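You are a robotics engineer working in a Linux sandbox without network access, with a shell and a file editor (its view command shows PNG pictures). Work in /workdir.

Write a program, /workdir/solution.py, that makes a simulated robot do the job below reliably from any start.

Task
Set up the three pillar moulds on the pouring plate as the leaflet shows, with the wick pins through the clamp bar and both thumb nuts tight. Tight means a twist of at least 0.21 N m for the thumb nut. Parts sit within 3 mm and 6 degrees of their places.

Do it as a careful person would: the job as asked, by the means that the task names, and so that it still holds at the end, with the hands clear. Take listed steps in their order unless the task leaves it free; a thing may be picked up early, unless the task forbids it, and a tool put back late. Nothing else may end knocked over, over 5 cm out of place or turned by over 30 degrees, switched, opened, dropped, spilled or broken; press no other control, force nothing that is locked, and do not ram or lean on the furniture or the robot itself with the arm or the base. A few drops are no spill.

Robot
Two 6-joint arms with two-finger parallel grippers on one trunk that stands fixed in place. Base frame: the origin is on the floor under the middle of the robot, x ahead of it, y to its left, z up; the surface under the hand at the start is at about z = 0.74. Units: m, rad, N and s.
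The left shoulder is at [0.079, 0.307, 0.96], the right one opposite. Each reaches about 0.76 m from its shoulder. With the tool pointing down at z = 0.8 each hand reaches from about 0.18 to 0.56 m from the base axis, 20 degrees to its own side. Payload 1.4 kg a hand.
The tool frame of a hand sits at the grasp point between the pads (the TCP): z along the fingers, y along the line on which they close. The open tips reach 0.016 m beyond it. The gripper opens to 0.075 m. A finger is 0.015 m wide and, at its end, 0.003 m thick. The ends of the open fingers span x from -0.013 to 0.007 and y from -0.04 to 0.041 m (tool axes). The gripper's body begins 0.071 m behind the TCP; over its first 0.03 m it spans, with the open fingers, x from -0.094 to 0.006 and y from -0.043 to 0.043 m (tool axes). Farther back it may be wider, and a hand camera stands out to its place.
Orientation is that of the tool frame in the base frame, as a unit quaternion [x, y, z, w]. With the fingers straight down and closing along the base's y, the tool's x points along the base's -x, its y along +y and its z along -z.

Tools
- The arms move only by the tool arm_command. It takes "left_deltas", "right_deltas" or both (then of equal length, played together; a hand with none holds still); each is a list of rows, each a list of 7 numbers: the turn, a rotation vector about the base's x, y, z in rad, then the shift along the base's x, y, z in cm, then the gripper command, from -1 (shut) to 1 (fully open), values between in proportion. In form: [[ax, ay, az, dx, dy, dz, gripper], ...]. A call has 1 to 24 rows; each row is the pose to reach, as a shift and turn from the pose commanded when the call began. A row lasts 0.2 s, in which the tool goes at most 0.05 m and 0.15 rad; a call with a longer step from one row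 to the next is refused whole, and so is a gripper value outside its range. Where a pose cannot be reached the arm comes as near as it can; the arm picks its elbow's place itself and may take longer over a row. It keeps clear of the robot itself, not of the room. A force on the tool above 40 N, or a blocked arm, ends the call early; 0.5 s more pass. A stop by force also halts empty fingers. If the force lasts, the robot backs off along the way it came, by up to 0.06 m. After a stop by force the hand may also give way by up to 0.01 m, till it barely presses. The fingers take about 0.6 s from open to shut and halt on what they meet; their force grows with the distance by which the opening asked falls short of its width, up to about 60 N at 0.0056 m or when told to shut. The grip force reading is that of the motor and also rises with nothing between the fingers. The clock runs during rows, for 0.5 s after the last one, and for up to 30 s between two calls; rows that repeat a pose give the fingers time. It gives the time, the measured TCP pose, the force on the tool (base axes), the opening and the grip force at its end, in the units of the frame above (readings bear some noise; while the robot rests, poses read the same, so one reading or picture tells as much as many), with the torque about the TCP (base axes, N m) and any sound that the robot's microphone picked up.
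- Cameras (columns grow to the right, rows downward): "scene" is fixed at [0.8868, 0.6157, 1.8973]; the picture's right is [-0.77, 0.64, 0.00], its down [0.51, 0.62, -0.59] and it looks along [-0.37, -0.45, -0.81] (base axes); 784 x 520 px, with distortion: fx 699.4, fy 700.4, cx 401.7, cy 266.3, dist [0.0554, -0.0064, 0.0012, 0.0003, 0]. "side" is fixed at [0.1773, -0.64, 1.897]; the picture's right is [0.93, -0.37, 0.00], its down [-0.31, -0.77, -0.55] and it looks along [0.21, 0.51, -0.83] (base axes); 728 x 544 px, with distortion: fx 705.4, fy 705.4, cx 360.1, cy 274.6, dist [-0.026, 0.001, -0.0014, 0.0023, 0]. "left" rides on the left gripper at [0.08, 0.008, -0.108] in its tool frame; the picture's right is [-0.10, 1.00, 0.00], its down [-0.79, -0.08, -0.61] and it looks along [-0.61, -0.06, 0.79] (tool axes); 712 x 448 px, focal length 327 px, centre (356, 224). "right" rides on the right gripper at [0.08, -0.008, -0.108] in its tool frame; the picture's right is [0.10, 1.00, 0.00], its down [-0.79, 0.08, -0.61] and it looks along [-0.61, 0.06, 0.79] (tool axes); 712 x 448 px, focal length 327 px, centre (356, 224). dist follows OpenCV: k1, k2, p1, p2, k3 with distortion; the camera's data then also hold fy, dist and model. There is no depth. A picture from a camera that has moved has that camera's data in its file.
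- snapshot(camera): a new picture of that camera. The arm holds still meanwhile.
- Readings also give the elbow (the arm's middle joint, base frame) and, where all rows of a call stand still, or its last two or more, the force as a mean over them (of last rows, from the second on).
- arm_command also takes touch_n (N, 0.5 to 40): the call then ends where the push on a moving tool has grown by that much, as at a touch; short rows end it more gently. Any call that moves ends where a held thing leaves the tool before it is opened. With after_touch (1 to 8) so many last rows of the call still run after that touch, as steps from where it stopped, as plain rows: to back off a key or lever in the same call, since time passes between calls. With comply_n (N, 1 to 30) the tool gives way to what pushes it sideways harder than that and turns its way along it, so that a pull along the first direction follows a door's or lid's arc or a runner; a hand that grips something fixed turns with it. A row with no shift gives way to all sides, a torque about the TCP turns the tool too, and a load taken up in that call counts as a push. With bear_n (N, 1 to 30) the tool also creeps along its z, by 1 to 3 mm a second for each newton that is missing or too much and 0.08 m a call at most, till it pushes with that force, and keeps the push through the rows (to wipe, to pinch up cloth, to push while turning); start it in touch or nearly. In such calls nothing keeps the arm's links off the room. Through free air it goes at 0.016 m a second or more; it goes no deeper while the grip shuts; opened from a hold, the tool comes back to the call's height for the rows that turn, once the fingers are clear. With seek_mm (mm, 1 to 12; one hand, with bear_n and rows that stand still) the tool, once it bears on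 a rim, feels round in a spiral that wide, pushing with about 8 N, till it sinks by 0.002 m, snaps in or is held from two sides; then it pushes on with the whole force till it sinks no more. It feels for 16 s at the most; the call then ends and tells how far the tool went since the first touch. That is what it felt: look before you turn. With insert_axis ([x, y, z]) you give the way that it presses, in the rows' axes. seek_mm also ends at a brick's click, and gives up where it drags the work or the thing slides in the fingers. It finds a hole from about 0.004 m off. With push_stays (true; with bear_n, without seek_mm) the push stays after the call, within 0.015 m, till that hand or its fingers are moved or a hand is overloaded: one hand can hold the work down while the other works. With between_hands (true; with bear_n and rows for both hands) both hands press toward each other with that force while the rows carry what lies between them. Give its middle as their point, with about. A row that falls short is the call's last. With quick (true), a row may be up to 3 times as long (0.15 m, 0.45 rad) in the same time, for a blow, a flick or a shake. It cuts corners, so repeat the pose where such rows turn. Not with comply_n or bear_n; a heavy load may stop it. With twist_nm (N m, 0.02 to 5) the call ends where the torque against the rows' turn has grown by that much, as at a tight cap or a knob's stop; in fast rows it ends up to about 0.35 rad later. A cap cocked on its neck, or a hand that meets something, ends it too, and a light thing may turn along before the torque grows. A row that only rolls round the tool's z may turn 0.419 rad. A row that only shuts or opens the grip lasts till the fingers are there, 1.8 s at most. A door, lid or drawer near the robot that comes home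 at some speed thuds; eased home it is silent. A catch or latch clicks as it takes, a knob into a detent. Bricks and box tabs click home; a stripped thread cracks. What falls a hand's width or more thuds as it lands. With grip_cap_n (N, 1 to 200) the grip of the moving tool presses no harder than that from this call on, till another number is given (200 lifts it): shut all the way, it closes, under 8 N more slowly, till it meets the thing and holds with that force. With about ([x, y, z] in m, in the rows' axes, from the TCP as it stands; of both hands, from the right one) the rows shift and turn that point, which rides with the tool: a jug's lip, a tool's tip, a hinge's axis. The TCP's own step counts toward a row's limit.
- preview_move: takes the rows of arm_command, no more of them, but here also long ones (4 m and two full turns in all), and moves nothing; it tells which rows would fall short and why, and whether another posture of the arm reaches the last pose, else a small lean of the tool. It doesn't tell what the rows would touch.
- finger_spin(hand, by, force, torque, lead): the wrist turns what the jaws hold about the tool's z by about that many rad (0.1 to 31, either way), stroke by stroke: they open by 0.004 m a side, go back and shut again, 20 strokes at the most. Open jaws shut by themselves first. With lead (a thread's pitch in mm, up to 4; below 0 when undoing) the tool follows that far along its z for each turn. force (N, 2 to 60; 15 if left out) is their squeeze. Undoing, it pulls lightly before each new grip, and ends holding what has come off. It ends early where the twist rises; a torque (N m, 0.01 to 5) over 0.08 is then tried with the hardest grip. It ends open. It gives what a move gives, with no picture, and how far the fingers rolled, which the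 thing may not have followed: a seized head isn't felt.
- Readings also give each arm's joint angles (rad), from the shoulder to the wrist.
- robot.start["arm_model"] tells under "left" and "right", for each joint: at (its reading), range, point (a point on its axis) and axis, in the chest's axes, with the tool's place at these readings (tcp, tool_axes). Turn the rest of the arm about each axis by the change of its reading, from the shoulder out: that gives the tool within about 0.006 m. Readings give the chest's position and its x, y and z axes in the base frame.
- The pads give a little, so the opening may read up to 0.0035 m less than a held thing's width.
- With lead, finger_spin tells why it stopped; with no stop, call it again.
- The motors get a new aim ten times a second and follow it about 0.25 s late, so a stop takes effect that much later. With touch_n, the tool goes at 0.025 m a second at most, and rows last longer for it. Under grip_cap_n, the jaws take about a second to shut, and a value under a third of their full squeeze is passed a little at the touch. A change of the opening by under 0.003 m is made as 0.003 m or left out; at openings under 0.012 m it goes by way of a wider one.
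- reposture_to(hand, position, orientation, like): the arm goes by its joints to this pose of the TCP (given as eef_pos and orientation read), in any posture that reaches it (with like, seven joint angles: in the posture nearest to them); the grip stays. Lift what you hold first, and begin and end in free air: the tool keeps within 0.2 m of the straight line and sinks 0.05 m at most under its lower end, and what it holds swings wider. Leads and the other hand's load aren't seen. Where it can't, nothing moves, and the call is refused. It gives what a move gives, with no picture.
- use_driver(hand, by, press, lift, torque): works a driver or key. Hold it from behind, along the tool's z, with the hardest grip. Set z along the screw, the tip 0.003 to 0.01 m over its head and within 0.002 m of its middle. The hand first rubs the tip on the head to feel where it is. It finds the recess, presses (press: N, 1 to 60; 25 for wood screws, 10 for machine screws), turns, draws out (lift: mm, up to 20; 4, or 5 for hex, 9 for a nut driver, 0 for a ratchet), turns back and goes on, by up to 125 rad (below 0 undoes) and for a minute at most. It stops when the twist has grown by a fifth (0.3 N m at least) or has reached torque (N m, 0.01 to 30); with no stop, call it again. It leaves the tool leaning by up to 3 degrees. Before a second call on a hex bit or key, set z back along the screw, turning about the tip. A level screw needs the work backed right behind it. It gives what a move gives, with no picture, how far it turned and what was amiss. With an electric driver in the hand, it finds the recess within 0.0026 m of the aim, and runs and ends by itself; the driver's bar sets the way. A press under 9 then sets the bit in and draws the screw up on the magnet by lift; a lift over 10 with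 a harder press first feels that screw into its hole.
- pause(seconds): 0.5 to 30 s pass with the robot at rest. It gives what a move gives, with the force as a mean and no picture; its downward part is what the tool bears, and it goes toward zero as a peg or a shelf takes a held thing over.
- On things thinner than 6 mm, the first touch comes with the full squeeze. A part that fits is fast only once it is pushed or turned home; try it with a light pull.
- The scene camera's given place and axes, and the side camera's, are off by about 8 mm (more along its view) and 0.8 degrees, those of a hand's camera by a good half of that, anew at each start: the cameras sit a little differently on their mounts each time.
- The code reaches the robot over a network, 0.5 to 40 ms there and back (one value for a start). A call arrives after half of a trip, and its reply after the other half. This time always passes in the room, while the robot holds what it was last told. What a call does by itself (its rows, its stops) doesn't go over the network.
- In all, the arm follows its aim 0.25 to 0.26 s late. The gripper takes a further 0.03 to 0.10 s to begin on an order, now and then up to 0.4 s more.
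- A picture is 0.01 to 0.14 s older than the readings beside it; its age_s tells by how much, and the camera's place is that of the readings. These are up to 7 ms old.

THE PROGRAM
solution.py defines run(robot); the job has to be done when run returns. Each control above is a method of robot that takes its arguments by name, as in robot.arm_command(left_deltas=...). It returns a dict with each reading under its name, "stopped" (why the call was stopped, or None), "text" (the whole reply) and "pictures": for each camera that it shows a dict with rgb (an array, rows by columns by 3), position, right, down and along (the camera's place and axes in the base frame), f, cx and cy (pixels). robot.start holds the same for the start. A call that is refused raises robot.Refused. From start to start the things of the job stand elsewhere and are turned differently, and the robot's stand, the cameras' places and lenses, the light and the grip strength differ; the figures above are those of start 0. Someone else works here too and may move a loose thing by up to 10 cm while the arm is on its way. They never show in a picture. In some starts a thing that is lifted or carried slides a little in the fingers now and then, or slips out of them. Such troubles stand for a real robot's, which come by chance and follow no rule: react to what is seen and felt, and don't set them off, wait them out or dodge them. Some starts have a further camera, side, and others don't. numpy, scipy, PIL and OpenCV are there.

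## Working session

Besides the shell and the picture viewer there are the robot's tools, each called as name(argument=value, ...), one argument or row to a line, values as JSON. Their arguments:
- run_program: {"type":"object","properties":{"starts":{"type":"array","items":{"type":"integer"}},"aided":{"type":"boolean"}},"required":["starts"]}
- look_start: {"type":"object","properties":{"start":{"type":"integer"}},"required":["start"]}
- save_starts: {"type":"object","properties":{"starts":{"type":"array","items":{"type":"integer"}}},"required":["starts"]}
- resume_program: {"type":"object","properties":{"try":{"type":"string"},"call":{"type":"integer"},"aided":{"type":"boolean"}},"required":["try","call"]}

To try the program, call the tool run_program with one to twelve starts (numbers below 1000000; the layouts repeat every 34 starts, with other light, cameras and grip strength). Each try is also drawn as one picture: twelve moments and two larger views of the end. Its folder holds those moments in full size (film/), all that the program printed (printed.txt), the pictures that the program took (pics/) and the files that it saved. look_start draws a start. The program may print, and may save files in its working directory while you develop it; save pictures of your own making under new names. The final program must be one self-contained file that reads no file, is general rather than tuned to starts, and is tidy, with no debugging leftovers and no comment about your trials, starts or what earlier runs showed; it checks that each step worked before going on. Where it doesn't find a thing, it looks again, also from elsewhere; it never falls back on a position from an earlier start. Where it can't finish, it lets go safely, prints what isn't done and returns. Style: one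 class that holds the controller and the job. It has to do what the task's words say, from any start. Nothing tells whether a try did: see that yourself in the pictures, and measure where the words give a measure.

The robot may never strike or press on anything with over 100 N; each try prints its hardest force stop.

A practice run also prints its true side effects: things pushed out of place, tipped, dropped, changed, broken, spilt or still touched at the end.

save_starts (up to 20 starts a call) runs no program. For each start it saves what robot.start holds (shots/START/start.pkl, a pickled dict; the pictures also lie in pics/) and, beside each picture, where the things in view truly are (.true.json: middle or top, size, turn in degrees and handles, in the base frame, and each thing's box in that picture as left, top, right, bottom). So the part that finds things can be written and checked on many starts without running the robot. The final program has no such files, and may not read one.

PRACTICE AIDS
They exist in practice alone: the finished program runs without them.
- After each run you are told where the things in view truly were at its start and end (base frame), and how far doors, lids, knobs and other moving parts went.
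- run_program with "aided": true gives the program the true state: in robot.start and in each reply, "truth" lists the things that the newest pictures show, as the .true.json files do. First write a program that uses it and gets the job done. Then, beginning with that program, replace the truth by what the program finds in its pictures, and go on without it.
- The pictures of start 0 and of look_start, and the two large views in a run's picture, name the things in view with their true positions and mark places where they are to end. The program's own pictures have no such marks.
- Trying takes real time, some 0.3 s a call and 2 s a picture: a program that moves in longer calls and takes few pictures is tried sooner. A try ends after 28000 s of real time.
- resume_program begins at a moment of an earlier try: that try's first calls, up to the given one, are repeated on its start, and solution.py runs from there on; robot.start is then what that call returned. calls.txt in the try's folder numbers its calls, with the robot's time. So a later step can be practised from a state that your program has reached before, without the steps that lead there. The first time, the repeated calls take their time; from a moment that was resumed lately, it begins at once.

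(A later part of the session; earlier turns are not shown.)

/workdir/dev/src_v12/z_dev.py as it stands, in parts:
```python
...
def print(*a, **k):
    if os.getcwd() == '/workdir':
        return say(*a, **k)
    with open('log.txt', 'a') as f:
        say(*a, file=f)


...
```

```bash
cd /workdir && cat > dev/m083.py <<'E'
import numpy as np
# true end poses as reported: plate start x,y | plate x,y,yaw | hex seal, round seal, square seal | pins (hex, round, square) | tubes | bar | collars | nuts
R = {
182: ((410,125),(410,125,-91),[(412,203,-151),(409,125),(408,48,-91)],[(412,203),(410,125),(408,48)],[(412,203,-92),(409,126),(408,48,-92)],(410,126,89),[(414,255),(407,-5)],[(413,255),(407,-5)]),
183: ((408,230),(408,231,-90),[(408,309,-150),(407,230),(407,153,-90)],[(408,309),(407,230),(407,154)],[(408,308,-90),(406,230),(407,153,-91)],(408,231,-90),[(409,360),(408,100)],[(408,361),(408,101)]),
184: ((563,41),(517,41,-89),[(516,119,-90),(517,41),(518,-37,-90)],[(516,119),(517,41),(518,-37)],[(516,118,-31),(517,40),(518,-37,-90)],(517,41,-89),[(515,170),(519,-89)],[(515,171),(519,-89)]),
185: ((565,198),(501,202,-92),[(503,280,-92),(501,203),(498,124,-92)],[(503,279),(501,203),(498,124)],[(503,280,-92),(501,202),(498,124,-92)],(501,202,88),[(506,331),(497,72)],[(505,332),(497,72)]),
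186: ((552,281),(499,281,-89),[(497,359,-89),(499,280),(501,203,-89)],[(497,359),(498,280),(501,203)],[(497,359,-90),(498,280),(501,203,-89)],(499,281,-89),[(496,411),(501,152)],[(495,411),(502,151)]),
187: ((553,274),(523,275,-90),[(523,354,-90),(522,276),(523,197,-90)],[(523,354),(522,275),(522,198)],[(523,354,-90),(522,275),(523,197,-91)],(523,275,-90),[(524,405),(522,146)],[(523,405),(523,145)]),
188: ((510,275),(509,275,-90),[(509,354,-150),(508,275),(509,198,-90)],[(509,354),(508,275),(509,198)],[(509,354,-150),(509,276),(509,198,-91)],(509,276,-90),[(509,405),(509,146)],[(509,405),(509,145)]),
189: ((500,187),(500,187,-88),[(497,265,-148),(499,188),(502,109,-88)],[(497,265),(499,187),(502,109)],[(497,265,-89),(499,188),(503,109,-89)],(500,187,92),[(496,317),(503,57)],[(495,317),(504,57)]),
190: ((465,139),(465,139,-92),[(468,218,-152),(464,139),(462,61,-93)],[(467,218),(465,139),(461,61)],[(468,218,-93),(464,140),(462,61,-3)],(465,140,-92),[(470,269),(460,10)],[(469,269),(460,9)]),
191: ((455,129),(455,129,-89),[(454,207,-150),(455,129),(456,51,-89)],[(454,208),(454,129),(456,51)],[(454,208,-90),(455,129),(456,50,0)],(455,129,-89),[(453,258),(457,-1)],[(453,259),(457,-1)]),
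192: ((458,139),(458,139,-91),[(459,218,-150),(457,139),(458,62,-91)],[(459,218),(457,139),(457,61)],[(459,218,-91),(457,139),(458,62,-1)],(458,139,-91),[(460,269),(456,9)],[(459,269),(457,9)]),
193: ((565,295),(510,296,-92),[(513,374,-93),(511,297),(507,218,-93)],[(512,374),(510,297),(507,218)],[(513,374,-94),(510,297),(507,219,-94)],(510,296,88),[(516,426),(506,167)],[(515,426),(505,166)]),
}
for s,(p0,p,seals,pins,tubes,bar,cols,nuts) in R.items():
    ax=np.array([np.cos(np.radians(p[2])),np.sin(np.radians(p[2]))]); d=[]; a=[]
    for group,xs,syms in ((seals,(-78,0,78),(60,0,90)),(pins,(-78,0,78),(0,0,0)),(tubes,(-78,0,78),(60,0,90)),([bar],(0,),(180,)),(cols,(-130,130),(0,0)),(nuts,(-130,130),(0,0))):
        for q,x,sym in zip(group,xs,syms):
            d.append(np.linalg.norm(np.array(q[:2])-p[:2]-x*ax))
            if sym: a.append(abs((q[2]-p[2]+sym/2)%sym-sym/2))
    print(s,'worst mm %.1f'%max(d),'worst deg',max(a),'plate moved mm %.0f'%np.linalg.norm(np.array(p[:2])-p0))
E
python3 dev/m083.py
```

```text
182 worst mm 1.7 worst deg 1.0 plate moved mm 0
183 worst mm 2.2 worst deg 1.0 plate moved mm 1
184 worst mm 1.1 worst deg 2.0 plate moved mm 46
185 worst mm 1.2 worst deg 0.0 plate moved mm 64
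186 worst mm 1.7 worst deg 1.0 plate moved mm 53
187 worst mm 1.4 worst deg 1.0 plate moved mm 30
188 worst mm 1.0 worst deg 1.0 plate moved mm 1
189 worst mm 1.5 worst deg 1.0 plate moved mm 0
190 worst mm 1.4 worst deg 1.0 plate moved mm 0
191 worst mm 1.1 worst deg 1.0 plate moved mm 0
192 worst mm 1.7 worst deg 1.0 plate moved mm 0
193 worst mm 1.5 worst deg 2.0 plate moved mm 55
```

```bash
cd /workdir && python3 - <<'E'
import cv2, numpy as np
tiles=[]
for s in range(182,194):
    im=cv2.imread(f'runs/083_start{s}/film.png')
    t=cv2.resize(im[400:600,960:1280],(480,300),interpolation=cv2.INTER_CUBIC)
    cv2.putText(t,str(s),(410,24),0,.8,(0,255,255),2)
    tiles.append(t)
cv2.imwrite('v/ends.png',np.vstack([np.hstack(tiles[i:i+3]) for i in range(0,12,3)]))
E
```

```text
(no output)
```

View /workdir/v/ends.png

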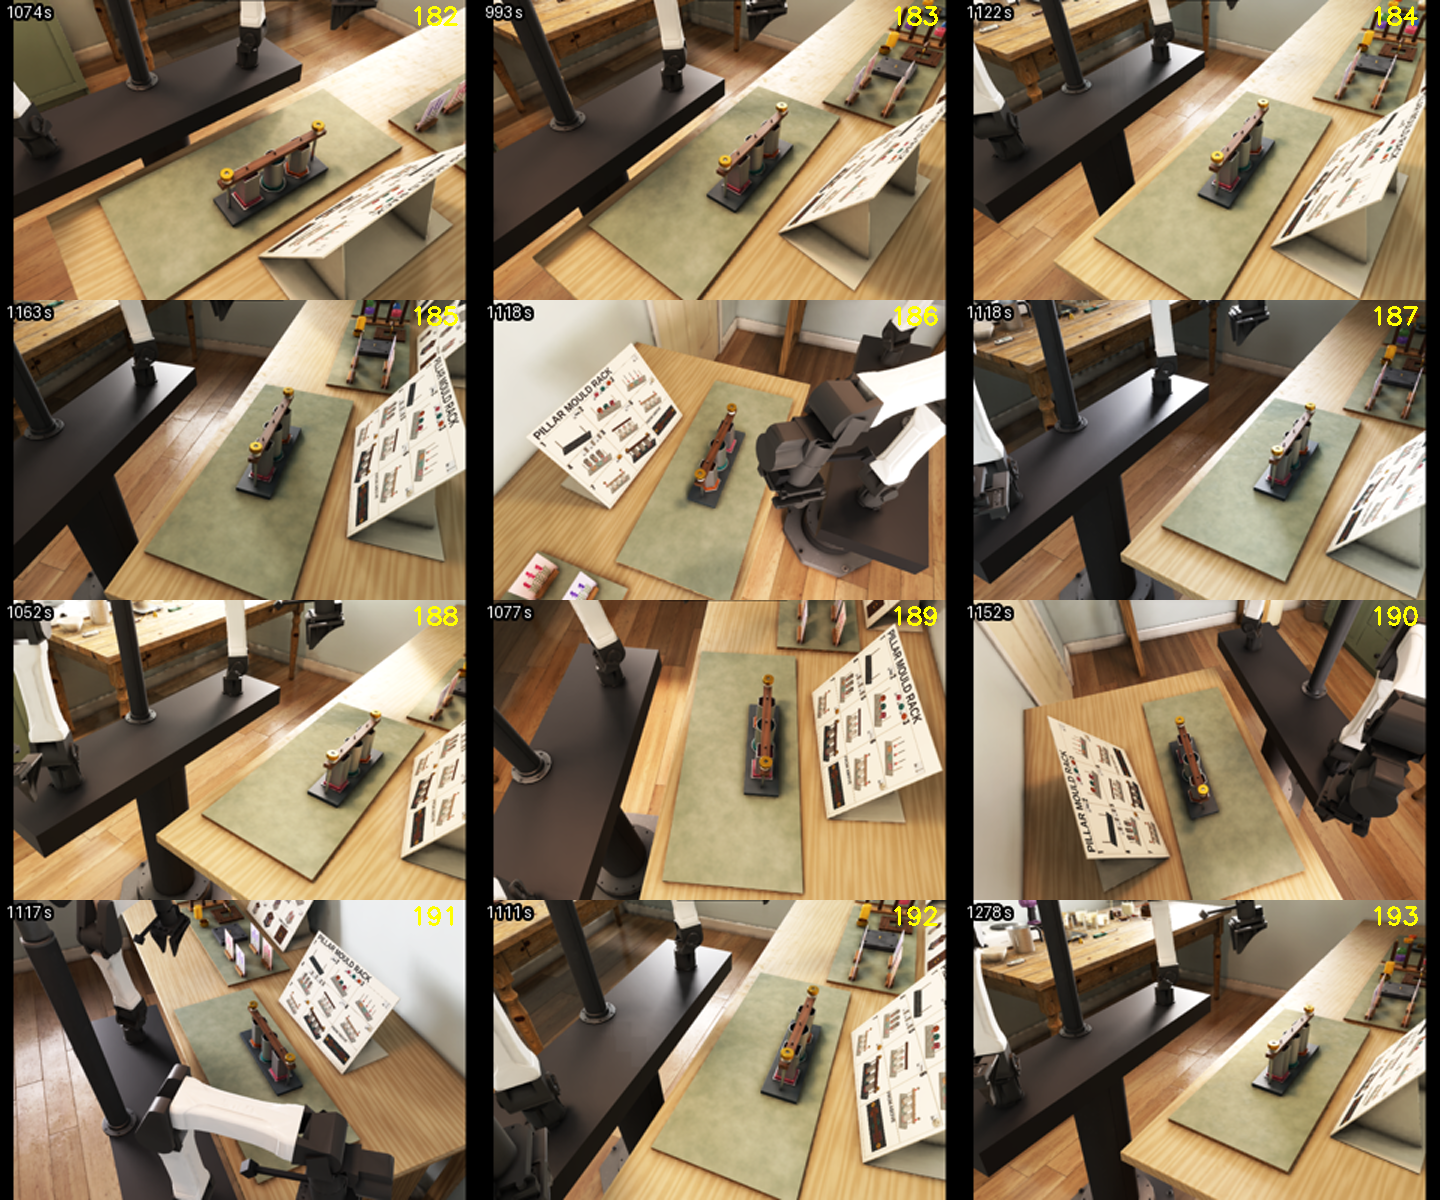

